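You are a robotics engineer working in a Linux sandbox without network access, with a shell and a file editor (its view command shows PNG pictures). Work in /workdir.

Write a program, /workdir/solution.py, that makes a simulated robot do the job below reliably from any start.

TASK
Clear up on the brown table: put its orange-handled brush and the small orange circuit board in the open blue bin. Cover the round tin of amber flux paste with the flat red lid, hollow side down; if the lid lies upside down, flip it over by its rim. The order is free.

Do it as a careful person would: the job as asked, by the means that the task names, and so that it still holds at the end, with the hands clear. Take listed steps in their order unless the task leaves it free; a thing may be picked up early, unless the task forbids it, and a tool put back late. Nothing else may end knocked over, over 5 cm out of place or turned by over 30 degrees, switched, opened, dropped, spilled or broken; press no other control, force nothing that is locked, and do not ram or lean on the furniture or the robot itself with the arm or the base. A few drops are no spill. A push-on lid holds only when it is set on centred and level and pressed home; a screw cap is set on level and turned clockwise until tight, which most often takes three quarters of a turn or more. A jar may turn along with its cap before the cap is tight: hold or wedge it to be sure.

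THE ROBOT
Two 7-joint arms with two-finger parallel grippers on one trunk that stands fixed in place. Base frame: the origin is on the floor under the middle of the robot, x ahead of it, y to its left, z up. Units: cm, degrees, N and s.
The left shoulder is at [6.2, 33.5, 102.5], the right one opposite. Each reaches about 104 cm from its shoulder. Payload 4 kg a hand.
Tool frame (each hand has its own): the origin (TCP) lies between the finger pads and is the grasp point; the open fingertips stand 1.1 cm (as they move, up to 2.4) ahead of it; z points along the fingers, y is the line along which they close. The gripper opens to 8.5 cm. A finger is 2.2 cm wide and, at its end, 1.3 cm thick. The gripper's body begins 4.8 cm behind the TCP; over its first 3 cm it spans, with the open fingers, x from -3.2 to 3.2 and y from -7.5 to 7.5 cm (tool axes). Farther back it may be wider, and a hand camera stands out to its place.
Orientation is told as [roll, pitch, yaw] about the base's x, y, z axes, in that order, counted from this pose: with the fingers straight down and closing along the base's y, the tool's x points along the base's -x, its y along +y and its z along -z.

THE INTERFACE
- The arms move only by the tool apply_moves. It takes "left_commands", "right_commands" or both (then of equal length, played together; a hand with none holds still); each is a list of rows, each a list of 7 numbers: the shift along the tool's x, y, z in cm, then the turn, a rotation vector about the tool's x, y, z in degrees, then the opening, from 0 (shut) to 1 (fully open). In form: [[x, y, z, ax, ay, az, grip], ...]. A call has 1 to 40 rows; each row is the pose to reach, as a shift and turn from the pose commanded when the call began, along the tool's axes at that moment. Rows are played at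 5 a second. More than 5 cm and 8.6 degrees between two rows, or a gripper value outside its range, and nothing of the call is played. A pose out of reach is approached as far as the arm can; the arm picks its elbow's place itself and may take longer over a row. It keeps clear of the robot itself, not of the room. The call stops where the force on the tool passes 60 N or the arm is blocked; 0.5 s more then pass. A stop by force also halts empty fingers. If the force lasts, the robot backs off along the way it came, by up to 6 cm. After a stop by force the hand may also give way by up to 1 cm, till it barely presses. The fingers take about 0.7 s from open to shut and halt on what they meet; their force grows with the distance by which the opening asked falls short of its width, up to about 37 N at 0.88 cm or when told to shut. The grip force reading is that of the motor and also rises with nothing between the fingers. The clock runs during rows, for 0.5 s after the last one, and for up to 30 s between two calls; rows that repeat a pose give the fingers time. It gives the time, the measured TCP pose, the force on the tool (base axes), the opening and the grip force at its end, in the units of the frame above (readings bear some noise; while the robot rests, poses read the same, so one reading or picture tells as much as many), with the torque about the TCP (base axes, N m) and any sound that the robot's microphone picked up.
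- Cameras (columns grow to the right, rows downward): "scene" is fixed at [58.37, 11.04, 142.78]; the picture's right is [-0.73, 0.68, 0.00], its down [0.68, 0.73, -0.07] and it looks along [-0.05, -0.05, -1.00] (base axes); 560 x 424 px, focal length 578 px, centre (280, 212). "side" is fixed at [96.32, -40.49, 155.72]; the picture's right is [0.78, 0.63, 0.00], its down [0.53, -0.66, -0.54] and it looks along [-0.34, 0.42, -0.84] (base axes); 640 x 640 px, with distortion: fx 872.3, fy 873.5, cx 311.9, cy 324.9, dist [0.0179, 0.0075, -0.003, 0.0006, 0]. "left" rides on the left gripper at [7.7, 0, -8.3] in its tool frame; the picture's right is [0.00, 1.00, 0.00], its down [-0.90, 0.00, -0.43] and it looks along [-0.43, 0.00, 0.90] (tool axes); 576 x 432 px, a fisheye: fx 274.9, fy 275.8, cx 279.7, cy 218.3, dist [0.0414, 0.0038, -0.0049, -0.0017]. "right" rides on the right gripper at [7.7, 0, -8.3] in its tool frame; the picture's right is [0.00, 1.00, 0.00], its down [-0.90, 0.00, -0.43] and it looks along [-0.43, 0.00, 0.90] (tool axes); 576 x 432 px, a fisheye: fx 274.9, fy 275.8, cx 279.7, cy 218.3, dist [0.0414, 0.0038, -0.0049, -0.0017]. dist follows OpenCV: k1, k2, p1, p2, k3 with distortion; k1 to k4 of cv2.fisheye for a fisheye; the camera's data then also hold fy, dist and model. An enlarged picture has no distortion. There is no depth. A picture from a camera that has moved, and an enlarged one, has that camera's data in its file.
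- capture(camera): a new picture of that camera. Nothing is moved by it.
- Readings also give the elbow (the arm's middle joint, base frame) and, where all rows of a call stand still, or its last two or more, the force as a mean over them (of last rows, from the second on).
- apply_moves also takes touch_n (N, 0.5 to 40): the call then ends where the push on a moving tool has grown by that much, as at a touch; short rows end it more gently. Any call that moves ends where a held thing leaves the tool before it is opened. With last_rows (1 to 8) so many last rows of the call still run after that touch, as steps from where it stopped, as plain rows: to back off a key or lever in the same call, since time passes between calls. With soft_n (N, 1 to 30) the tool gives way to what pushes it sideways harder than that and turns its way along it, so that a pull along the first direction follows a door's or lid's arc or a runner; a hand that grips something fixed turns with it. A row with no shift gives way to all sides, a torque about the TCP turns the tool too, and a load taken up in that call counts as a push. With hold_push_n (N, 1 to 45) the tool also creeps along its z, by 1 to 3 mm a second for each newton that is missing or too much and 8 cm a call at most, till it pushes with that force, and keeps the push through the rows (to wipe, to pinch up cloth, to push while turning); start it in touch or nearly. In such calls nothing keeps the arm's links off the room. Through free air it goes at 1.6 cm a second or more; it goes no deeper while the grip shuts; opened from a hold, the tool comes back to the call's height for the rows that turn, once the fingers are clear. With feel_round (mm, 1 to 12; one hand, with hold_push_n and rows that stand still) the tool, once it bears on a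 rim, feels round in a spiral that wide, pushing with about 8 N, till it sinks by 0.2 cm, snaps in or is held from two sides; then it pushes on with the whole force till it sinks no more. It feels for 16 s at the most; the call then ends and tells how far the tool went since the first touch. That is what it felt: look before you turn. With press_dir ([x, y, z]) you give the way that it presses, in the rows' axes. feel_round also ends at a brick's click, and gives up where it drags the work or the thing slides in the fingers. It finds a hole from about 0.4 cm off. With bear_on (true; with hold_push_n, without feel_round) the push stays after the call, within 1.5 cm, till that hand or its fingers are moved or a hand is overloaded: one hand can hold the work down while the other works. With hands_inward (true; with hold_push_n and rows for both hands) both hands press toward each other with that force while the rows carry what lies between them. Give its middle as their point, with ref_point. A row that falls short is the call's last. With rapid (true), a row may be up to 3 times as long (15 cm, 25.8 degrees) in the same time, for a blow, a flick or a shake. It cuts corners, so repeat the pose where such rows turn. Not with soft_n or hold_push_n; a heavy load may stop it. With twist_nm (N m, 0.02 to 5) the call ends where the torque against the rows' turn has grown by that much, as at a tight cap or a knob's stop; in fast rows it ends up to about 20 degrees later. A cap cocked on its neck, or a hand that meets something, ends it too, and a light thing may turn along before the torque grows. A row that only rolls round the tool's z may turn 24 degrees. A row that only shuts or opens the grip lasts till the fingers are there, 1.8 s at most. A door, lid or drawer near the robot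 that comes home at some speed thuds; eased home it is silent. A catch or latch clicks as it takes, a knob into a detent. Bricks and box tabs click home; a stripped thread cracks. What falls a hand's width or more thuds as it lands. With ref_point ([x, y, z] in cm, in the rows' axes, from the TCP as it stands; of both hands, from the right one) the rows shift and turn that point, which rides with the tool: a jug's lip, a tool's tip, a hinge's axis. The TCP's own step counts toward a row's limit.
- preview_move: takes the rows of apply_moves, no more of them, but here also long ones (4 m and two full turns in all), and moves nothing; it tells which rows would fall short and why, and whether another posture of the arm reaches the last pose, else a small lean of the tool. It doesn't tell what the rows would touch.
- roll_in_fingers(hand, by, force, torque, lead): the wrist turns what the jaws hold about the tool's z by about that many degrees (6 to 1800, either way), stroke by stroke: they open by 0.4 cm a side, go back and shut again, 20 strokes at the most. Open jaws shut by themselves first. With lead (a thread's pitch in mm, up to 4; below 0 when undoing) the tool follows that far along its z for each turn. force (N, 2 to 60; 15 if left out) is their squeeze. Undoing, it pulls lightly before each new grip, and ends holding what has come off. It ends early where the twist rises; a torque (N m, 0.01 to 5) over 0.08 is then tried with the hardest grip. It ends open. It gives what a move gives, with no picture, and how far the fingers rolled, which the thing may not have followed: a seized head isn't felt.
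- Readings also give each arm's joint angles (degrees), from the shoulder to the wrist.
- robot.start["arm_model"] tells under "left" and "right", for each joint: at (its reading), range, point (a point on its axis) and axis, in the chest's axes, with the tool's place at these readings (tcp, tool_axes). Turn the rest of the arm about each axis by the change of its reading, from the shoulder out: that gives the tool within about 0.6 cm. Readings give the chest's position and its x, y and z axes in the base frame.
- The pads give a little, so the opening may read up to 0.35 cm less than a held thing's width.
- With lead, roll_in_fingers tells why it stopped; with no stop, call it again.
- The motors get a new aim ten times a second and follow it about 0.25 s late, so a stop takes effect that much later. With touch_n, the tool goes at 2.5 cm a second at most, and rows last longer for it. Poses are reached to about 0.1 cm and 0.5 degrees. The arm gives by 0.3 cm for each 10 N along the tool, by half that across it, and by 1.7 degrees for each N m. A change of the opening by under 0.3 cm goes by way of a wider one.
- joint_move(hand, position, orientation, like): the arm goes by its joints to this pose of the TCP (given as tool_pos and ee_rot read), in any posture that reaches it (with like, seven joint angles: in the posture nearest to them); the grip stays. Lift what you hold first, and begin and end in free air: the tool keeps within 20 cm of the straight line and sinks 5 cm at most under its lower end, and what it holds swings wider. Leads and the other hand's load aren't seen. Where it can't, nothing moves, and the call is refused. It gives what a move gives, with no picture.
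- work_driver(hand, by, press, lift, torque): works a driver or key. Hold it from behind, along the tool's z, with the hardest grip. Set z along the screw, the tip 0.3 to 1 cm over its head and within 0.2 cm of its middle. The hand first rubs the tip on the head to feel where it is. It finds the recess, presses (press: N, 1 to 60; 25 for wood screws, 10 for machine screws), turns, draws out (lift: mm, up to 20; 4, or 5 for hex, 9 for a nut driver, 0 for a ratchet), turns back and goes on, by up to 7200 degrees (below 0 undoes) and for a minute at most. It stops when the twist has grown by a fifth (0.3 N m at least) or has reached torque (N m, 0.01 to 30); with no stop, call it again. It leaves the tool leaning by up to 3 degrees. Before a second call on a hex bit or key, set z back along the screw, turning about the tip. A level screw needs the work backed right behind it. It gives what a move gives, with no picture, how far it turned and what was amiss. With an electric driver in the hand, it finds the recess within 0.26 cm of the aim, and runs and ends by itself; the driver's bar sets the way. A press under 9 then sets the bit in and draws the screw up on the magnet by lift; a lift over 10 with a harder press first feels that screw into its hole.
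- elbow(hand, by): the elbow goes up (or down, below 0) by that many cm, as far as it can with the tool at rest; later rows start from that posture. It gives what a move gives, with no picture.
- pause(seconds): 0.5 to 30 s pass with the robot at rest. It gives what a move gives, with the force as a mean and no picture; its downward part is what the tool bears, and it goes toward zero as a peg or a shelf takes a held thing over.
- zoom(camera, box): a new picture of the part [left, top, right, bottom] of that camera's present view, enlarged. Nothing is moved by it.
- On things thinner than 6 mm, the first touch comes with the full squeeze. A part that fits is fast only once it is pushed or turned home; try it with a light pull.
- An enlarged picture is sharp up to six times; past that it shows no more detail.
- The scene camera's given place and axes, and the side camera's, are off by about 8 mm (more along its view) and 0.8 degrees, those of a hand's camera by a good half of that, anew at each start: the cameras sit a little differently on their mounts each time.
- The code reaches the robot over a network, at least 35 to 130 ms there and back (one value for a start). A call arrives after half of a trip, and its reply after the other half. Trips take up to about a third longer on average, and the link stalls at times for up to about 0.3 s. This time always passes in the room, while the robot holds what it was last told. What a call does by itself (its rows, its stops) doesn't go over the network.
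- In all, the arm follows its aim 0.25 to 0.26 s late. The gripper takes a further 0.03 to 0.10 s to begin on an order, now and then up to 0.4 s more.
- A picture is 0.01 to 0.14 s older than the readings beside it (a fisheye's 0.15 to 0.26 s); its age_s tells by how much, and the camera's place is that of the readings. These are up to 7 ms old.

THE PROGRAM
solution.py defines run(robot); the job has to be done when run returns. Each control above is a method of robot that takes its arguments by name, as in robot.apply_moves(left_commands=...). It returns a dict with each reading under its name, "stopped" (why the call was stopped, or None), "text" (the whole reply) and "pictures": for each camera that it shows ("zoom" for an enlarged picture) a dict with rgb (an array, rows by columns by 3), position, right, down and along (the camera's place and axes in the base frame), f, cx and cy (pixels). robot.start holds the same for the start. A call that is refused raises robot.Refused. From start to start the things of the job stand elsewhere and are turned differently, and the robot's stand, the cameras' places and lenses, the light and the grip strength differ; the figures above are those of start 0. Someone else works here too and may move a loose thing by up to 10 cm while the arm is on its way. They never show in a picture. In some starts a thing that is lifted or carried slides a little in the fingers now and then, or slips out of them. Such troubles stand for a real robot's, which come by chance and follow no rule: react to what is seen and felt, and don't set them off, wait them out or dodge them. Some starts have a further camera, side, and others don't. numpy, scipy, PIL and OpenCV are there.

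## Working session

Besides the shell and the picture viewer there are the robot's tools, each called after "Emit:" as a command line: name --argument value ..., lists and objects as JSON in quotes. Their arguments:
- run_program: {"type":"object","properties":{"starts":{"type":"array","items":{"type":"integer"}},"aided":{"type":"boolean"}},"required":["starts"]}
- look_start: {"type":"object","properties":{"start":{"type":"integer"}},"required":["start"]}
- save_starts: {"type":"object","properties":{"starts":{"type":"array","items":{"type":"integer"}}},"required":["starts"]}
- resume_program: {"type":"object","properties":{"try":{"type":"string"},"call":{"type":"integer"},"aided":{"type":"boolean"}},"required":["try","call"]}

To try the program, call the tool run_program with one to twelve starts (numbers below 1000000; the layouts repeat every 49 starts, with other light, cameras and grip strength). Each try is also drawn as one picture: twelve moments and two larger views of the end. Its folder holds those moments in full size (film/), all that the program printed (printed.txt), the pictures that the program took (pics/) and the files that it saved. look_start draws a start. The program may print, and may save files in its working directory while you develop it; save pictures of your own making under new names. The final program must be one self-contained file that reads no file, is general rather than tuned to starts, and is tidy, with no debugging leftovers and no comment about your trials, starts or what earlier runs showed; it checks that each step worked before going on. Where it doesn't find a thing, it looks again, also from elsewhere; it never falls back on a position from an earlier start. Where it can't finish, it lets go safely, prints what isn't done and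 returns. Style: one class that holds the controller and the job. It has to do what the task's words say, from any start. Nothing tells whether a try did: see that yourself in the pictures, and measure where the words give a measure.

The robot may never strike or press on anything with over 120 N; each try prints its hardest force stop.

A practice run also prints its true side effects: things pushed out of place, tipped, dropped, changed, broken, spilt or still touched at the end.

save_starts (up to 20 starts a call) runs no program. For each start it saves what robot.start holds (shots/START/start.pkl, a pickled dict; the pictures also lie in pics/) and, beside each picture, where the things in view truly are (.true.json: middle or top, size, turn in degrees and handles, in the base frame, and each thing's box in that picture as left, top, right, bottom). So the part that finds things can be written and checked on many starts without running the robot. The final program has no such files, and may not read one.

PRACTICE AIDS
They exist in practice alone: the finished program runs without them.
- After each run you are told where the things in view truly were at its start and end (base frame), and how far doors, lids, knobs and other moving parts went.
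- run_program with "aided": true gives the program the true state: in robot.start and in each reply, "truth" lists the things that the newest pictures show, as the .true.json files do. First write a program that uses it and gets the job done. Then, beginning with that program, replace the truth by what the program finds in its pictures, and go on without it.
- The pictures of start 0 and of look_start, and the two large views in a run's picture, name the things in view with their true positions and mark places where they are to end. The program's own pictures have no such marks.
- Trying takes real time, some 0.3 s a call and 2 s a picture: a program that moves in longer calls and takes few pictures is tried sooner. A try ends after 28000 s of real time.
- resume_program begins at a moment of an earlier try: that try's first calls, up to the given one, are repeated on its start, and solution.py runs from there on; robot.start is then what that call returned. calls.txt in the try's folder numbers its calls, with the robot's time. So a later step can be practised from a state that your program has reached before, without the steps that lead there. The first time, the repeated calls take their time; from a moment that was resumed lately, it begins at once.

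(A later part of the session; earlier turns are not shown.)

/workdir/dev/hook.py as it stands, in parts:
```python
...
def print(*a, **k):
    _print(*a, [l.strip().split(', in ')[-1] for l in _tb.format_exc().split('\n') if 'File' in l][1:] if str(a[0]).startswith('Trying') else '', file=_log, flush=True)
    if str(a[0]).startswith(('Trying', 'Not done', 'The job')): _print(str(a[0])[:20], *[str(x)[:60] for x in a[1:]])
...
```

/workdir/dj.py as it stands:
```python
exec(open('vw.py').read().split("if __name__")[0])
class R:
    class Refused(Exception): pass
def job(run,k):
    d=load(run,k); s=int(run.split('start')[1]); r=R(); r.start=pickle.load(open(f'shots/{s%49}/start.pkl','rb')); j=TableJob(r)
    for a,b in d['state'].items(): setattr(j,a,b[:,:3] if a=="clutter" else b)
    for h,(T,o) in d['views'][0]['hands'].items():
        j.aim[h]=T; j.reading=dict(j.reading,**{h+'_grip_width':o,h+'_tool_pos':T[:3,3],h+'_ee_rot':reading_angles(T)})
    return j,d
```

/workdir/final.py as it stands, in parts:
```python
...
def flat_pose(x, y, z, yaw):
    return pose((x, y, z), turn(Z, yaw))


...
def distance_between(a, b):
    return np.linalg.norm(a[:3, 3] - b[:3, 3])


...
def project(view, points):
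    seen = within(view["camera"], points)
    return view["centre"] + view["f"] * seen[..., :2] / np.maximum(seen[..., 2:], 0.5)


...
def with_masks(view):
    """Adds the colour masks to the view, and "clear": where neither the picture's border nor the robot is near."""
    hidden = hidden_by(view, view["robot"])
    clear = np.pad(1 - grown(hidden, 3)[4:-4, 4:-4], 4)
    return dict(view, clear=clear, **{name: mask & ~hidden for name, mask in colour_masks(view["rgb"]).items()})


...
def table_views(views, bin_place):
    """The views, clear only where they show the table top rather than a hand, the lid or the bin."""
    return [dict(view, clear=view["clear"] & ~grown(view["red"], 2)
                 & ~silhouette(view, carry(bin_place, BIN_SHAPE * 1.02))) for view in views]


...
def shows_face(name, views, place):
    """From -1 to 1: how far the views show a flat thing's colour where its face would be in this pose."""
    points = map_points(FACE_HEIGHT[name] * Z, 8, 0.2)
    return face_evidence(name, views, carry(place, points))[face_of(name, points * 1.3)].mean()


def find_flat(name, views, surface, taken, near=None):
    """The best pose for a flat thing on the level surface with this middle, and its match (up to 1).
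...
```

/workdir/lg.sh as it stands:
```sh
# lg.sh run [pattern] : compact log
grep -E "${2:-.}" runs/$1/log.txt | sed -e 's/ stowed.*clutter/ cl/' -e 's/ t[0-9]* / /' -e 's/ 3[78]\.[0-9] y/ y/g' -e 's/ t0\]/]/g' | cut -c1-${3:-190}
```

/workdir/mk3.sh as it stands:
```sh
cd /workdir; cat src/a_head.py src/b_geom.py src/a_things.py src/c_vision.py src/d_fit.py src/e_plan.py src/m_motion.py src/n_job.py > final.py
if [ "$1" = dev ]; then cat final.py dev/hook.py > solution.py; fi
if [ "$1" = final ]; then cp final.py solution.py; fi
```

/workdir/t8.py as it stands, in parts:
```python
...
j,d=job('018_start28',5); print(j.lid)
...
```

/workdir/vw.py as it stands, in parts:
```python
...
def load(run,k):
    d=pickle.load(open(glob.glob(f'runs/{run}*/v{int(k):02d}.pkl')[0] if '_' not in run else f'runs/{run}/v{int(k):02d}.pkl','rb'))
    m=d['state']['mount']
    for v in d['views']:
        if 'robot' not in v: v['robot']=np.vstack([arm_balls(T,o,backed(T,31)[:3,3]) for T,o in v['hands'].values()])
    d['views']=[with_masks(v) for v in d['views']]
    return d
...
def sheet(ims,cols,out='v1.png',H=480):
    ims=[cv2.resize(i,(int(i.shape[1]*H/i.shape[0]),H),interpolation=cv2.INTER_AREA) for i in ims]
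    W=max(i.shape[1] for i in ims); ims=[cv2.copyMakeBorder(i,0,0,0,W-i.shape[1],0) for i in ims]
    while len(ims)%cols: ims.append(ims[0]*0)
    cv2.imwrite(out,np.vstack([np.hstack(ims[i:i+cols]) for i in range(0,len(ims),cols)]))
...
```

Emit:
run_program --starts '[208,212,221,226,229,231,236,238,237,240,196,210]' --aided true

```text
start 208: the program ran to its end; ended at 292 s after 163 calls; force stops 0; side effects: none; picture: runs/033_start208/film.png
truly, at the start (base frame, cm): flat brush middle [49.1, 2.7, 38.5], turned 16.0 degrees; parts bin middle [68.5, 17.5, 44.2], turned 0.0 degrees; audio board middle [55.1, -2.5, 38.7], turned -89.0 degrees; lid middle [51.1, 17.5, 38.8], turned -90.0 degrees; tin of flux paste middle [68.5, -0.4, 38.8], turned -173.0 degrees; piece of sleeving middle [44.7, -5.4, 38.3]; brass lug middle [49.5, -1.2, 38.1], turned -89.0 degrees
truly, at the end (base frame, cm): flat brush middle [68.6, 17.6, 38.9], turned -77.0 degrees; parts bin middle [68.5, 17.5, 44.2], turned 0.0 degrees; audio board middle [68.3, 14.6, 40.2], turned -135.0 degrees; lid middle [67.7, -0.5, 39.8], turned 0.0 degrees; tin of flux paste middle [68.5, -0.4, 38.8], turned -173.0 degrees; fan rotor middle [56.3, -38.0, 39.4], turned to -0.0 degrees (shut 0.0, open 360.0); piece of sleeving middle [44.7, -5.4, 38.3]; brass lug middle [49.2, -1.2, 38.1], turned -88.0 degrees
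truly, parts that move: fan rotor turns from 0 (shut) to 360 (open) degrees: -0 at the start, -0 to -0 on the way, -0 at the end; fan head turns from 0 (shut) to 25 (open) degrees: -0 at the start, -0 to -0 on the way, -0 at the end; small pliers handle turns from 0 (shut) to 30 (open) degrees: 0 at the start, 0 to 0 on the way, 0 at the end
The job is done.

start 212: the program ran to its end; ended at 292 s after 164 calls; force stops 0; side effects: none; picture: runs/033_start212/film.png
truly, at the start (base frame, cm): flat brush middle [49.1, -7.3, 38.5], turned 16.0 degrees; parts bin middle [70.8, 7.6, 44.2], turned 177.0 degrees; audio board middle [48.1, 3.5, 38.7], turned 172.0 degrees; lid middle [50.4, 5.8, 39.7], turned -86.0 degrees; tin of flux paste middle [63.6, -10.9, 38.8], turned -78.0 degrees; piece of sleeving middle [44.7, -15.4, 38.3]; brass lug middle [49.5, -11.2, 38.1], turned -89.0 degrees; screw middle [42.2, -7.4, 38.3], turned -170.0 degrees
truly, at the end (base frame, cm): flat brush middle [70.7, 7.9, 38.9], turned -77.0 degrees; parts bin middle [70.8, 7.6, 44.2], turned 177.0 degrees; audio board middle [70.7, 6.3, 40.2], turned -138.0 degrees; lid middle [63.6, -11.0, 39.8], turned 174.0 degrees; tin of flux paste middle [63.6, -10.9, 38.8], turned -78.0 degrees; piece of sleeving middle [44.7, -15.4, 38.3]; brass lug middle [49.5, -11.2, 38.1], turned -89.0 degrees; screw middle [42.2, -7.4, 38.3], turned -170.0 degrees
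truly, parts that move: fan rotor turns from 0 (shut) to 360 (open) degrees: -0 at the start, -0 to -0 on the way, -0 at the end; fan head turns from 0 (shut) to 25 (open) degrees: -0 at the start, -0 to -0 on the way, -0 at the end
The job is done.

start 221: the program ran to its end; ended at 339 s after 186 calls; force stops 0; side effects: none; picture: runs/033_start221/film.png
truly, at the start (base frame, cm): flat brush middle [54.1, 2.7, 38.5], turned 16.0 degrees; parts bin middle [73.5, 17.5, 44.2], turned 0.0 degrees; audio board middle [47.4, 17.0, 38.7], turned 70.0 degrees; lid middle [55.5, 19.0, 39.9], turned -101.0 degrees; tin of flux paste middle [60.3, 12.4, 38.8], turned -90.0 degrees; piece of sleeving middle [49.7, -5.4, 38.3]; brass lug middle [54.5, -1.2, 38.1], turned -89.0 degrees
truly, at the end (base frame, cm): flat brush middle [73.4, 17.5, 38.9], turned -61.0 degrees; parts bin middle [73.5, 17.5, 44.2], turned 0.0 degrees; audio board middle [73.3, 14.8, 40.2], turned 45.0 degrees; lid middle [60.0, 12.5, 39.8], turned 90.0 degrees; tin of flux paste middle [60.3, 12.4, 38.8], turned -90.0 degrees; piece of sleeving middle [49.7, -5.4, 38.3]; fan rotor middle [61.3, -38.0, 39.4], turned to -0.0 degrees (shut 0.0, open 360.0); brass lug middle [54.5, -1.2, 38.1], turned -89.0 degrees
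truly, parts that move: fan rotor turns from 0 (shut) to 360 (open) degrees: -0 at the start, -0 to -0 on the way, -0 at the end; fan head turns from 0 (shut) to 25 (open) degrees: -0 at the start, -0 to -0 on the way, -0 at the end
The job is done.

start 226: the program ran to its end; ended at 329 s after 187 calls; force stops 0; side effects: none; picture: runs/033_start226/film.png
truly, at the start (base frame, cm): flat brush middle [49.1, 2.7, 38.5], turned 16.0 degrees; parts bin middle [68.9, 13.8, 44.2], turned 5.0 degrees; audio board middle [50.9, 18.6, 38.7], turned 12.0 degrees; lid middle [52.6, 21.1, 39.6], turned -85.0 degrees; tin of flux paste middle [65.6, -5.1, 38.8], turned -67.0 degrees
truly, at the end (base frame, cm): flat brush middle [68.3, 13.4, 38.9], turned 110.0 degrees; parts bin middle [68.9, 13.8, 44.2], turned 5.0 degrees; audio board middle [69.1, 12.3, 40.1], turned 35.0 degrees; lid middle [65.7, -4.9, 39.8], turned 179.0 degrees; tin of flux paste middle [65.6, -5.1, 38.8], turned -67.0 degrees; fan rotor middle [56.3, -38.0, 39.4], turned to -0.0 degrees (shut 0.0, open 360.0); piece of sleeving middle [44.7, -5.4, 38.3]; brass lug middle [49.5, -1.2, 38.1], turned -89.0 degrees
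truly, parts that move: fan rotor turns from 0 (shut) to 360 (open) degrees: -0 at the start, -0 to -0 on the way, -0 at the end; fan head turns from 0 (shut) to 25 (open) degrees: -0 at the start, -0 to -0 on the way, -0 at the end
Trying again: the lid met something on its way down
The job is done.

start 229: the program ran to its end; ended at 623 s after 376 calls; force stops 0; side effects: none; picture: runs/033_start229/film.png
truly, at the start (base frame, cm): flat brush middle [49.1, -2.3, 38.5], turned 16.0 degrees; parts bin middle [68.5, 12.5, 44.2], turned 0.0 degrees; audio board middle [49.5, 15.2, 38.7], turned -133.0 degrees; lid middle [51.4, 12.3, 39.5], turned -91.0 degrees; tin of flux paste middle [69.1, -6.6, 38.8], turned -132.0 degrees; piece of sleeving middle [44.7, -10.4, 38.3]; brass lug middle [49.5, -6.2, 38.1], turned -89.0 degrees; fan rotor middle [56.3, -43.0, 39.4], turned to -0.0 degrees (shut 0.0, open 360.0)
truly, at the end (base frame, cm): flat brush middle [67.7, 12.3, 38.9], turned 105.0 degrees; parts bin middle [68.5, 12.5, 44.2], turned 0.0 degrees; audio board middle [69.7, 13.9, 40.0], turned -89.0 degrees; lid middle [68.8, -7.6, 39.8], turned 35.0 degrees; tin of flux paste middle [69.1, -6.6, 38.8], turned -132.0 degrees; piece of sleeving middle [44.7, -10.4, 38.3]; brass lug middle [49.5, -6.2, 38.1], turned -89.0 degrees; fan rotor middle [56.3, -43.0, 39.4], turned to -0.0 degrees (shut 0.0, open 360.0); screw middle [42.2, -2.4, 38.3], turned -170.0 degrees
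truly, parts that move: fan rotor turns from 0 (shut) to 360 (open) degrees: -0 at the start, -0 to -0 on the way, -0 at the end; fan head turns from 0 (shut) to 25 (open) degrees: -0 at the start, -0 to -0 on the way, -0 at the end
Trying again: the lid has left the fingers
The job is done.

start 231: the program ran to its end; ended at 301 s after 163 calls; force stops 0; side effects: none; picture: runs/033_start231/film.png
truly, at the start (base frame, cm): flat brush middle [54.1, -2.3, 38.5], turned 16.0 degrees; parts bin middle [73.5, 12.5, 44.2], turned 0.0 degrees; audio board middle [58.3, 9.6, 38.7], turned 178.0 degrees; lid middle [56.2, 12.8, 39.4], turned -92.0 degrees; tin of flux paste middle [71.0, -7.0, 38.8], turned 68.0 degrees; piece of sleeving middle [49.7, -10.4, 38.3]; brass lug middle [54.5, -6.2, 38.1], turned -89.0 degrees; screw middle [47.2, -2.4, 38.3], turned -170.0 degrees
truly, at the end (base frame, cm): flat brush middle [73.5, 12.7, 38.9], turned -60.0 degrees; parts bin middle [73.5, 12.5, 44.2], turned 0.0 degrees; audio board middle [73.4, 9.6, 40.2], turned -134.0 degrees; lid middle [71.0, -6.8, 39.8], turned 168.0 degrees; tin of flux paste middle [71.0, -7.0, 38.8], turned 68.0 degrees; piece of sleeving middle [49.7, -10.4, 38.3]; brass lug middle [54.5, -6.2, 38.1], turned -89.0 degrees; screw middle [47.2, -2.4, 38.3], turned -170.0 degrees
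truly, parts that move: fan rotor turns from 0 (shut) to 360 (open) degrees: -0 at the start, -0 to -0 on the way, -0 at the end; fan head turns from 0 (shut) to 25 (open) degrees: -0 at the start, -0 to -0 on the way, -0 at the end
The job is done.

start 236: the program ran to its end; ended at 259 s after 149 calls; force stops 0; side effects: none; picture: runs/033_start236/film.png
truly, at the start (base frame, cm): flat brush middle [49.1, -2.3, 38.5], turned 16.0 degrees; parts bin middle [55.7, 17.3, 44.2], turned 76.0 degrees; audio board middle [55.1, -7.5, 38.7], turned -89.0 degrees; lid middle [58.0, 14.0, 46.2], turned -104.0 degrees; tin of flux paste middle [72.1, -7.9, 38.8], turned 52.0 degrees; piece of sleeving middle [44.7, -10.4, 38.3]; brass lug middle [49.5, -6.2, 38.1], turned -89.0 degrees; screw middle [42.2, -2.4, 38.3], turned -170.0 degrees
truly, at the end (base frame, cm): flat brush middle [55.8, 17.9, 38.9], turned 2.0 degrees; parts bin middle [55.7, 17.3, 44.2], turned 76.0 degrees; audio board middle [54.1, 17.6, 40.1], turned -58.0 degrees; lid middle [72.3, -8.0, 39.8], turned 108.0 degrees; tin of flux paste middle [72.1, -7.9, 38.8], turned 52.0 degrees; piece of sleeving middle [44.7, -10.4, 38.3]; brass lug middle [49.3, -6.2, 38.1], turned -89.0 degrees; fan rotor middle [56.3, -43.0, 39.4], turned to -0.0 degrees (shut 0.0, open 360.0); screw middle [42.2, -2.4, 38.3], turned -170.0 degrees
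truly, parts that move: fan rotor turns from 0 (shut) to 360 (open) degrees: -0 at the start, -0 to -0 on the way, -0 at the end; small pliers handle turns from 0 (shut) to 30 (open) degrees: 0 at the start, 0 to 0 on the way, 0 at the end; fan head turns from 0 (shut) to 25 (open) degrees: -0 at the start, -0 to -0 on the way, -0 at the end
The job is done.

start 238: the program ran to its end; ended at 272 s after 144 calls; force stops 0; side effects: none; picture: runs/033_start238/film.png
truly, at the start (base frame, cm): flat brush middle [49.1, -2.3, 38.5], turned 16.0 degrees; parts bin middle [63.4, 16.5, 44.2], turned 98.0 degrees; audio board middle [55.1, -7.5, 38.7], turned -89.0 degrees; lid middle [60.5, 13.2, 46.3], turned -82.0 degrees; tin of flux paste middle [71.8, -3.1, 38.8], turned -94.0 degrees; piece of sleeving middle [44.7, -10.4, 38.3]; brass lug middle [49.5, -6.2, 38.1], turned -89.0 degrees; screw middle [42.2, -2.4, 38.3], turned -170.0 degrees
truly, at the end (base frame, cm): flat brush middle [63.1, 17.2, 38.9], turned 24.0 degrees; parts bin middle [63.4, 16.5, 44.2], turned 98.0 degrees; audio board middle [64.7, 15.8, 40.1], turned -173.0 degrees; lid middle [71.6, -2.8, 39.6], turned 180.0 degrees; tin of flux paste middle [71.8, -3.1, 38.8], turned -94.0 degrees; piece of sleeving middle [44.7, -10.4, 38.3]; brass lug middle [49.3, -6.2, 38.1], turned -90.0 degrees; fan rotor middle [56.3, -43.0, 39.4], turned to -0.0 degrees (shut 0.0, open 360.0); screw middle [42.2, -2.4, 38.3], turned -170.0 degrees
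truly, parts that move: fan rotor turns from 0 (shut) to 360 (open) degrees: -0 at the start, -0 to -0 on the way, -0 at the end; fan head turns from 0 (shut) to 25 (open) degrees: -0 at the start, -0 to -0 on the way, -0 at the end
The job is done.

start 237: the program ran to its end; ended at 350 s after 199 calls; force stops 0; side effects: none; picture: runs/033_start237/film.png
truly, at the start (base frame, cm): flat brush middle [54.1, 2.7, 38.5], turned 16.0 degrees; parts bin middle [56.4, 21.7, 44.2], turned -180.0 degrees; audio board middle [60.1, -2.5, 38.7], turned -89.0 degrees; lid middle [72.8, 15.1, 38.8], turned -86.0 degrees; tin of flux paste middle [75.3, -4.9, 38.8], turned 153.0 degrees; piece of sleeving middle [49.7, -5.4, 38.3]
truly, at the end (base frame, cm): flat brush middle [56.2, 21.7, 38.9], turned 75.0 degrees; parts bin middle [56.3, 21.8, 44.2], turned 180.0 degrees; audio board middle [56.2, 21.9, 40.1], turned -150.0 degrees; lid middle [75.4, -5.1, 39.6], turned -90.0 degrees; tin of flux paste middle [75.3, -4.9, 38.8], turned 153.0 degrees; piece of sleeving middle [49.7, -5.4, 38.3]; fan rotor middle [61.3, -38.0, 39.4], turned to -0.0 degrees (shut 0.0, open 360.0); brass lug middle [54.2, -1.2, 38.1], turned -89.0 degrees
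truly, parts that move: fan rotor turns from 0 (shut) to 360 (open) degrees: -0 at the start, -0 to -0 on the way, -0 at the end; fan head turns from 0 (shut) to 25 (open) degrees: -0 at the start, -0 to -0 on the way, -0 at the end
Trying again: the fingers met something too early
The job is done.

start 240: the program ran to its end; ended at 312 s after 168 calls; force stops 0; side effects: none; picture: runs/033_start240/film.png
truly, at the start (base frame, cm): flat brush middle [54.1, -2.3, 38.5], turned 16.0 degrees; parts bin middle [73.5, 12.5, 44.2], turned 0.0 degrees; audio board middle [59.5, -12.8, 38.7], turned 95.0 degrees; lid middle [56.1, 12.5, 38.8], turned -90.0 degrees; tin of flux paste middle [74.5, -10.4, 38.8], turned 167.0 degrees; piece of sleeving middle [49.7, -10.4, 38.3]; brass lug middle [54.5, -6.2, 38.1], turned -89.0 degrees; fan rotor middle [61.3, -43.0, 39.4], turned to -0.0 degrees (shut 0.0, open 360.0); screw middle [47.2, -2.3, 38.3], turned -170.0 degrees
truly, at the end (base frame, cm): flat brush middle [73.2, 12.6, 38.9], turned -59.0 degrees; parts bin middle [73.5, 12.5, 44.2], turned 0.0 degrees; audio board middle [73.3, 13.9, 40.1], turned 44.0 degrees; lid middle [74.9, -10.6, 39.6], turned 66.0 degrees; tin of flux paste middle [74.5, -10.4, 38.8], turned 167.0 degrees; piece of sleeving middle [49.7, -10.4, 38.3]; brass lug middle [54.5, -6.2, 38.1], turned -89.0 degrees; screw middle [47.2, -2.3, 38.3], turned -170.0 degrees
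truly, parts that move: fan rotor turns from 0 (shut) to 360 (open) degrees: -0 at the start, -0 to -0 on the way, -0 at the end; fan head turns from 0 (shut) to 25 (open) degrees: -0 at the start, -0 to -0 on the way, -0 at the end
The job is done.

start 196: the program ran to its end; ended at 344 s after 184 calls; force stops 0; side effects: none; picture: runs/033_start196/film.png
truly, at the start (base frame, cm): flat brush middle [49.1, 2.7, 38.5], turned 16.0 degrees; parts bin middle [66.4, 21.8, 44.2], turned -102.0 degrees; audio board middle [69.9, 6.4, 38.7], turned 82.0 degrees; lid middle [67.4, 21.6, 39.2], turned 12.0 degrees; tin of flux paste middle [68.7, -7.9, 38.8], turned 70.0 degrees; piece of sleeving middle [44.7, -5.4, 38.3]; brass lug middle [49.5, -1.2, 38.1], turned -89.0 degrees; screw middle [42.2, 2.6, 38.3], turned -170.0 degrees; fan rotor middle [56.3, -38.0, 39.4], turned to -0.0 degrees (shut 0.0, open 360.0)
truly, at the end (base frame, cm): flat brush middle [63.8, 22.7, 38.9], turned 8.0 degrees; parts bin middle [66.6, 22.1, 44.2], turned -101.0 degrees; audio board middle [67.7, 21.6, 40.2], turned 108.0 degrees; lid middle [68.9, -7.9, 39.8], turned -42.0 degrees; tin of flux paste middle [68.7, -7.9, 38.8], turned 70.0 degrees; fan rotor middle [56.3, -38.0, 39.4], turned to -0.0 degrees (shut 0.0, open 360.0); piece of sleeving middle [44.7, -5.4, 38.3]; brass lug middle [49.5, -1.2, 38.1], turned -89.0 degrees
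truly, parts that move: fan rotor turns from 0 (shut) to 360 (open) degrees: -0 at the start, -0 to -0 on the way, -0 at the end; fan head turns from 0 (shut) to 25 (open) degrees: -0 at the start, -0 to -0 on the way, -0 at the end; small pliers handle turns from 0 (shut) to 30 (open) degrees: 0 at the start, 0 to 0 on the way, 0 at the end
Trying again: the brush has left the fingers
Trying again: the left hand did not arrive (stopped in row 4 (left hand): 
The job is done.

start 210: the program ran to its end; ended at 338 s after 187 calls; force stops 0; side effects: none; picture: runs/033_start210/film.png
truly, at the start (base frame, cm): flat brush middle [49.1, -2.3, 38.5], turned 16.0 degrees; parts bin middle [63.2, 16.7, 44.2], turned -116.0 degrees; audio board middle [60.4, -13.8, 38.7], turned -84.0 degrees; lid middle [65.1, 15.5, 39.2], turned -35.0 degrees; tin of flux paste middle [66.8, -4.5, 38.8], turned 76.0 degrees; piece of sleeving middle [44.7, -10.4, 38.3]; brass lug middle [49.5, -6.2, 38.1], turned -89.0 degrees
truly, at the end (base frame, cm): flat brush middle [62.6, 17.6, 38.9], turned -11.0 degrees; parts bin middle [63.2, 16.7, 44.2], turned -116.0 degrees; audio board middle [59.6, -9.3, 40.3], turned -71.0 degrees; lid middle [66.8, -4.3, 39.8], turned -37.0 degrees; tin of flux paste middle [66.8, -4.5, 38.8], turned 76.0 degrees; piece of sleeving middle [44.7, -10.4, 38.3]; brass lug middle [49.5, -6.2, 38.1], turned -89.0 degrees; fan rotor middle [56.3, -43.0, 39.4], turned to -0.0 degrees (shut 0.0, open 360.0)
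truly, parts that move: fan rotor turns from 0 (shut) to 360 (open) degrees: -0 at the start, -0 to -0 on the way, -0 at the end; small pliers handle turns from 0 (shut) to 30 (open) degrees: 0 at the start, 0 to 0 on the way, 0 at the end; fan head turns from 0 (shut) to 25 (open) degrees: -0 at the start, -0 to -0 on the way, -0 at the end
Trying again: the board has left the fingers
Not done: the board
```

```bash
cd /workdir && sh lg.sh 033_start210 . 170 | sed -n '/fetch board/,$p' | head -14; echo == 226;  sh lg.sh 033_start226 . 190 | sed -n '/hand_over/,/survey/p' | head -22; echo == 237; sh lg.sh 033_start237 . 170 | grep -B5 -A6 "too early"; ls runs/033_start210/*.pkl | tail -1
```

```text
#137 fetch board ['15.1 l T', '15.5 l T', '15.5 l T'] 
#146 glance v18 bi li bo 
#149 close v19 board False score 0.84 d 0.14 orange 0.43 (e-0.05,0.05) (e0.05,0.15) 
#149 pinch left tool [59.8 -13.8 39.7 y6 t153] in thing [-0.81  0.    2.1 ] [ 0.45  0.   -0.89]  
#151   feel True short [-0.14 -0.01  0.42] 
#153   felt [ 0.11  0.01 -0.21] w 6.25 
   #157 stop: stopped in row 6 (left hand): the held thing left the tool; the commanded pose is now the  
Trying again: the board has left the fingers ['deliver', 'travel', 'travel', 'move', 'play', 'play', 'lose_load']
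#185 survey v24 bi li cl 691 
Not done: the board is not seen in the bin 
#187 end cpu 45 
== 226
#77 hand_over 
#90 load v12 True moved 0.95 cm 10.4 deg [54.1 -4.8 59.3 y-170 t92] (e0.02,-0.04,-0.10 t91) w 0.31 
#91 pinch right tool [54.7 -7.3 64.1 y-170 t102] in thing [ 0.   -4.81  2.64] [ 0.    0.24 -0.97]  
#93   feel False short [ 0.08 -0.07 -0.  ] 
#95   felt [-0.07  0.41 -0.09] w 1.31 
#106 load v13 True moved 0.16 cm 3.5 deg [54.2 -4.4 59.1 y-173 t94] (e0.06,-0.09,-0.09 t93) w 1.31 
#113 load v14 True moved 0.17 cm 0.8 deg [65.9 -5.1 54.9 y-0 t1] (e0.08,0.02,-0.02 t0) w 1.31 
#116 glance v15 bi ti bo 
#116 lower lid [65.8 -5.0 39.8 y0] tool [65.5 -10.0 42.4 y-0 t163] 
Trying again: the lid met something on its way down ['deliver', 'lower', 'lower']
#122 load v16 True moved 0.04 cm 0.4 deg [65.7 -5.2 56.2 y-0 t1] (e0.00,0.05,-0.07 t1) w 1.31 
#127 load v17 True moved 0.05 cm 0.3 deg [65.7 -4.9 54.9 y-0] (e0.06,-0.03,-0.01 t1) w 1.31 
#130 glance v18 bi ti bo 
#130 lower lid [65.8 -5.0 39.8 y0] tool [65.5 -9.9 42.4 y-1 t163] 
#133   feel True short [-0.11  0.21  0.57] 
#150 survey v20 bi lid[65.8 -4.9 39.9 y-1 t1](e0.08,0.03,0.12 t0) bo cl 119 
== 237
#97 survey v13 bi li ti cl 142 
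#97 fetch lid ['4.2 l H', '6.6 l H', '6.9 l H'] 
#103 glance v14 bi li ti 
#104 pinch left tool [72.3 6.7 41.1 y4 t153] in thing [-8.46 -1.05 -2.45] [0.   0.44 0.9 ]  
#106   feel True short [-0.72  0.05  1.42] 
Trying again: the fingers met something too early ['begin_next', 'fetch', 'fetch', 'pinch', 'pinch']
#121 survey v16 bi li ti cl 140 
#121 fetch lid ['7.0 l H', '7.2 l H', '7.3 l H'] 
#127 glance v17 bi li ti 
#128 pinch left tool [76.6 20.2 41.7 y-86 t160] in thing [ 4.73  4.18 -2.63] [-0.22  0.24  0.95]  
#130   feel True short [-0.19  0.4   0.43] 
#132   felt [-0.03  0.02  0.11] w 0.42 
runs/033_start210/v24.pkl
```

```bash
cd /workdir && echo == 196; sh lg.sh 033_start196 . 170 | sed -n '/fetch brush/,/fetch board/p' | head -24; echo == 229; sh lg.sh 033_start229 'survey|fetch|stop|Trying|lower|hand_over|no travel' 150 | head -40
```

```text
== 196
#93 fetch brush ['3.8 l T', '3.9 l T', '3.9 l T'] 
#99 glance v13 bi li bo br 
#102 close v14 brush False score 0.88 d 0.10 orange 0.95 (e0.15,0.15) (e0.25,0.15) 
#102 pinch left tool [46.1 1.9 40.6 y17 t161] in thing [-3.28  0.    2.62] [ 0.33  0.   -0.95]  
#104   feel True short [-0.1  -0.14  0.46] 
#106   felt [ 0.06  0.02 -0.19] w 1.73 
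#113 glance v15 bi li bo 
#113 lower brush [66.6 22.8 39.7 y4 t10] tool [63.8 22.7 43.0 y4 t171] 
   #115 stop: stopped in row 8 (left hand): the held thing left the tool; the commanded pose is now the  
Trying again: the brush has left the fingers ['deliver', 'lower', 'lower', 'move', 'play', 'play', 'lose_load']
#126 survey v17 bi li bo cl 117 
#126 fetch board ['17.2 l T', '17.5 l T', '17.5 l T'] 
== 229
#21 survey v3 bin[68.5 12.6 y0](e0.04,0.12) lid[51.4 12.5 39.6 y89 t175](e0.03,0.16,0.11 t175) tin[69.2 -6.6 y0](e0.05,0.00) brush[49.0 -2.2 y17](e-0.
#21 fetch brush ['5.9 l T', '6.2 l T', '6.2 l T'] 
#43 lower brush [67.5 12.6 39.7 y105 t10] tool [68.4 9.7 43.1 y-75 t151] 
#58 survey v8 bi li cl 573 
#58 fetch lid ['3.0 l H', '3.0 l H', '3.0 l H'] 
#78 hand_over 
#120 lower lid [40.8 2.0 39.9 y-80] tool [36.4 1.3 42.7 y-80 t175] 
#137 survey v19 bi lid[40.8 2.1 40.0 y99 t2](e-0.09,0.09,0.21 t0) bo cl 514 
#137 fetch board ['8.5 l T', '9.2 l T', '9.5 l T'] 
#157 lower board [69.6 14.0 39.2 y180 t10] tool [71.9 14.0 41.8 y-0 t158] 
#173 survey v24 bi li cl 515 
#173 fetch lid ['40.0 l T', '40.0 l T', '40.0 l T'] 
#200 lower lid [48.2 12.0 39.9 y-80] tool [43.5 11.4 42.4 y-81 t167] 
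#215 survey v31 bi lid[48.2 12.3 40.0 y99 t1](e-0.04,0.06,0.18 t0) cl 521 
#215 fetch lid ['40.0 l T', '40.0 l T', '40.4 l T'] 
#243 lower lid [48.2 9.5 39.9 y100] tool [43.6 8.7 42.2 y99 t166] 
#258 survey v38 bi lid[48.3 9.7 40.0 y99 t1](e-0.00,0.13,0.19 t0) cl 518 
#258 fetch lid ['40.0 l T', '40.0 l T', '40.0 l T'] 
#285 lower lid [48.2 9.5 39.9 y100] tool [43.5 8.8 42.3 y-81 t166] 
#300 survey v45 bi li cl 515 
#300 fetch lid ['40.0 l T', '40.0 l T', '40.0 l T'] 
   #313 stop: stopped in row 12 (left hand): the held thing left the tool; the commanded pose is now the 
Trying again: the lid has left the fingers ['begin_next', 'fetch', 'fetch', 'lift_out', 'must_move', 'must_move', 'move', 'play', 'play', 'lose_load']
#322 survey v48 bi lid[48.9 9.6 40.0 y99 t1](e-0.06,0.14,0.19 t0) cl 515 
#322 fetch lid ['40.7 l T', '40.8 l T', '40.9 l T'] 
#358 lower lid [68.8 -7.5 39.9 y36] tool [64.4 -5.0 42.4 y36 t173] 
#374 survey v57 bi lid[68.7 -7.7 39.9 y36 t2](e-0.12,-0.05,0.10 t0) cl 100 
```

```bash
cd /workdir && cat > t21.py <<'EOF'
exec(open('dj.py').read())
run=sys.argv[1]; ims=[]
for a in sys.argv[2:]:
    ks=list(map(int,a.split(','))); j,d=job(run,ks[-1]+1); views=[with_masks(dict(v,camera=v['nominal']@j.mount[v['hand']])) for k in ks for v in load(run,k)['views']]
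    t=[x for k in range(1,4) for x in [load(run,k)['truth'].get('tin of flux paste')] if x][0]; T=flat_pose(*t['centre'][:2],j.table[2],0)
    P,s=find_flat('tin',table_views(views,j.bin),j.table,{}); print(a,P[:2,3],'%.2f'%s,'at truth %.2f'%shows_face('tin',table_views(views,j.bin),T))
    for v in views:
        c=project(v,T[:3,3]+1.5*Z); r=v['f']*5/distance_between(v['camera'],T)
        M=np.array([[80/r,0,80-c[0]*80/r],[0,80/r,80-c[1]*80/r]]); im=cv2.warpAffine(v['rgb'][...,::-1],M,(160,160))
        m=cv2.warpAffine(np.dstack([v['clear']*80,v['orange']*200,v['red']*200]).astype(np.uint8),M,(160,160)); ims.append(np.vstack([im,m])); print('   ',im[70:90,70:90].mean((0,1))[::-1].round(),end='')
    print()
sheet(ims,len(ims),H=320)
EOF
python3 t21.py 033_start229 1,2,3 7,8
```

```text
1,2,3 [69.15 -6.6 ] 0.93 at truth 1.00
    [192. 133.  72.]    [198. 133.  68.]    [74. 61. 60.]    [185. 124.  59.]    [212. 164. 114.]    [208. 153.  96.]
7,8 [69.15 -6.6 ] 0.48 at truth 0.06
    [214. 142.  69.]    [192. 127.  57.]    [237. 209. 184.]
```

View /workdir/v1.png

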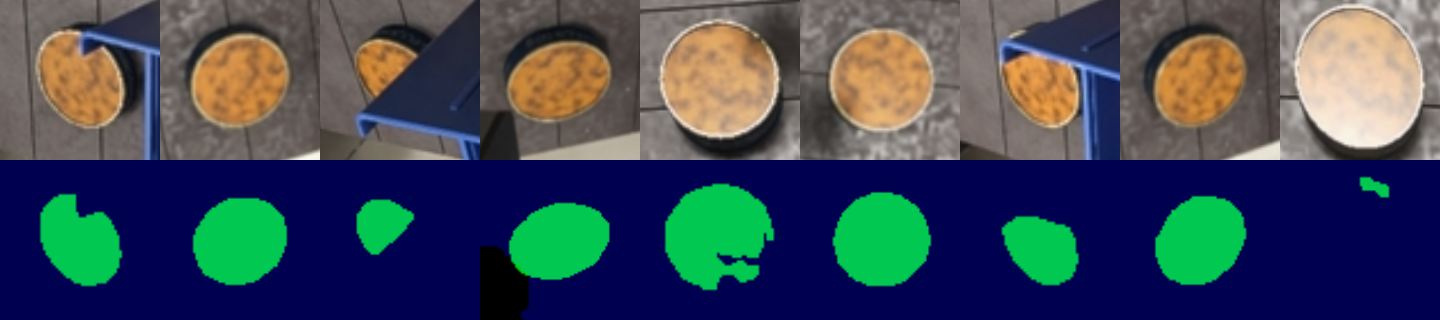

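```bash
cd /workdir && python3 t21.py 033_start229 11 12 13 14 16 17 | cut -c1-120; sh lg.sh 033_start229 . 120 | sed -n '/#58 fetch/,/#120/p' | cut -c1-100
```

```text
11 [69.25 -6.6 ] 0.87 at truth 1.00
    [16.  3.  3.]    [196. 129.  59.]
12 [69.15 -6.7 ] 0.91 at truth 1.00
    [205. 139.  68.]    [188. 121.  52.]
13 [69.05 -6.8 ] 0.64 at truth 0.76
    [207. 138.  67.]    [185. 122.  60.]
14 [ 57.45 -18.1 ] 0.20 at truth 0.00
    [67. 49. 37.]    [108.  48.  47.]
16 [69.35 -6.5 ] 0.43 at truth 0.38
    [0. 0. 0.]    [66. 44. 21.]
17 [51.55 13.8 ] 0.53 at truth 0.00
    [0. 0. 0.]    [181. 120.  58.]
#58 fetch lid ['3.0 l H', '3.0 l H', '3.0 l H'] 
#65 glance v9 bi li ti 
#66 pinch left tool [46.7 8.1 41.6 y89 t175] in thing [-4.2  -4.76 -2.2 ] [0. 0. 1.]  
#68   feel True short [ 0.01 -0.09  0.36] 
#70   felt [-0.    0.   -0.05] w 0.26 
#75 load v10 True moved 0.27 cm 0.9 deg [51.4 12.3 54.8 y90 t174] (e0.04,-0.12,0.21 t175) w 0.26 
#78 glance v11 bi ti board[49.6 15.2 y135](e0.05,0.00) 
#78 hand_over 
#89 load v12 True moved 0.26 cm 3.5 deg [54.1 -4.1 59.0 y-177 t91] (e0.16,0.32,-0.06 t90) w 0.26 
#90 pinch right tool [54.2 -6.5 63.9 y-177 t103] in thing [ 0.   -4.81  2.64] [ 0.    0.24 -0.97]  
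#92   feel True short [ 0.05 -0.59  0.15] 
#94   felt [ 0.01 -0.18  0.04] w 1.28 
#102 load v13 True moved 0.24 cm 2.0 deg [53.9 -4.4 59.0 y-175 t92] (e-0.02,-0.12,-0.08 t91) w 1.28 
#109 load v14 True moved 0.20 cm 5.7 deg [69.2 -6.7 55.1 y-12 t6] (e-0.03,0.01,0.00 t7) w 1.25 
#112 glance v15 bi tin[51.6 13.8 y0](e-17.45,20.40) bo 
#117 load v16 True moved 0.33 cm 5.0 deg [40.8 2.1 55.3 y-80 t5] (e-0.05,0.07,0.12 t5) w 1.17 
#120 glance v17 bi tin[51.6 13.8 y0](e-17.45,20.40) bo 
```

View /workdir/v1.png

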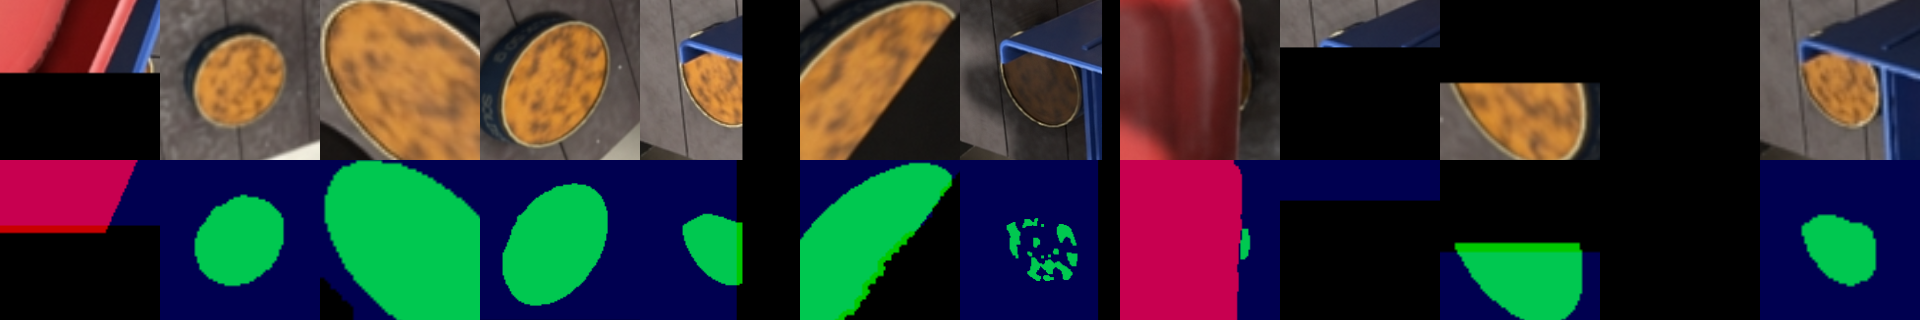

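```bash
cd /workdir && H=420 C=4 python3 vw.py 033_start210:20:01r 033_start210:21:0r 033_start210:23:0r; python3 - <<'EOF'
import pickle
print(pickle.load(open('/workdir/runs/033_start210/v24.pkl','rb'))['truth']['audio board'])
EOF
```

```text
{'name': 'audio board', 'centre': [59.6, -9.3, 40.3], 'size': [6.3, 10.2, 1.4], 'yaw': -71.0, 'tilt': 17, 'foot_top_z': [38.0, 42.7]}
```

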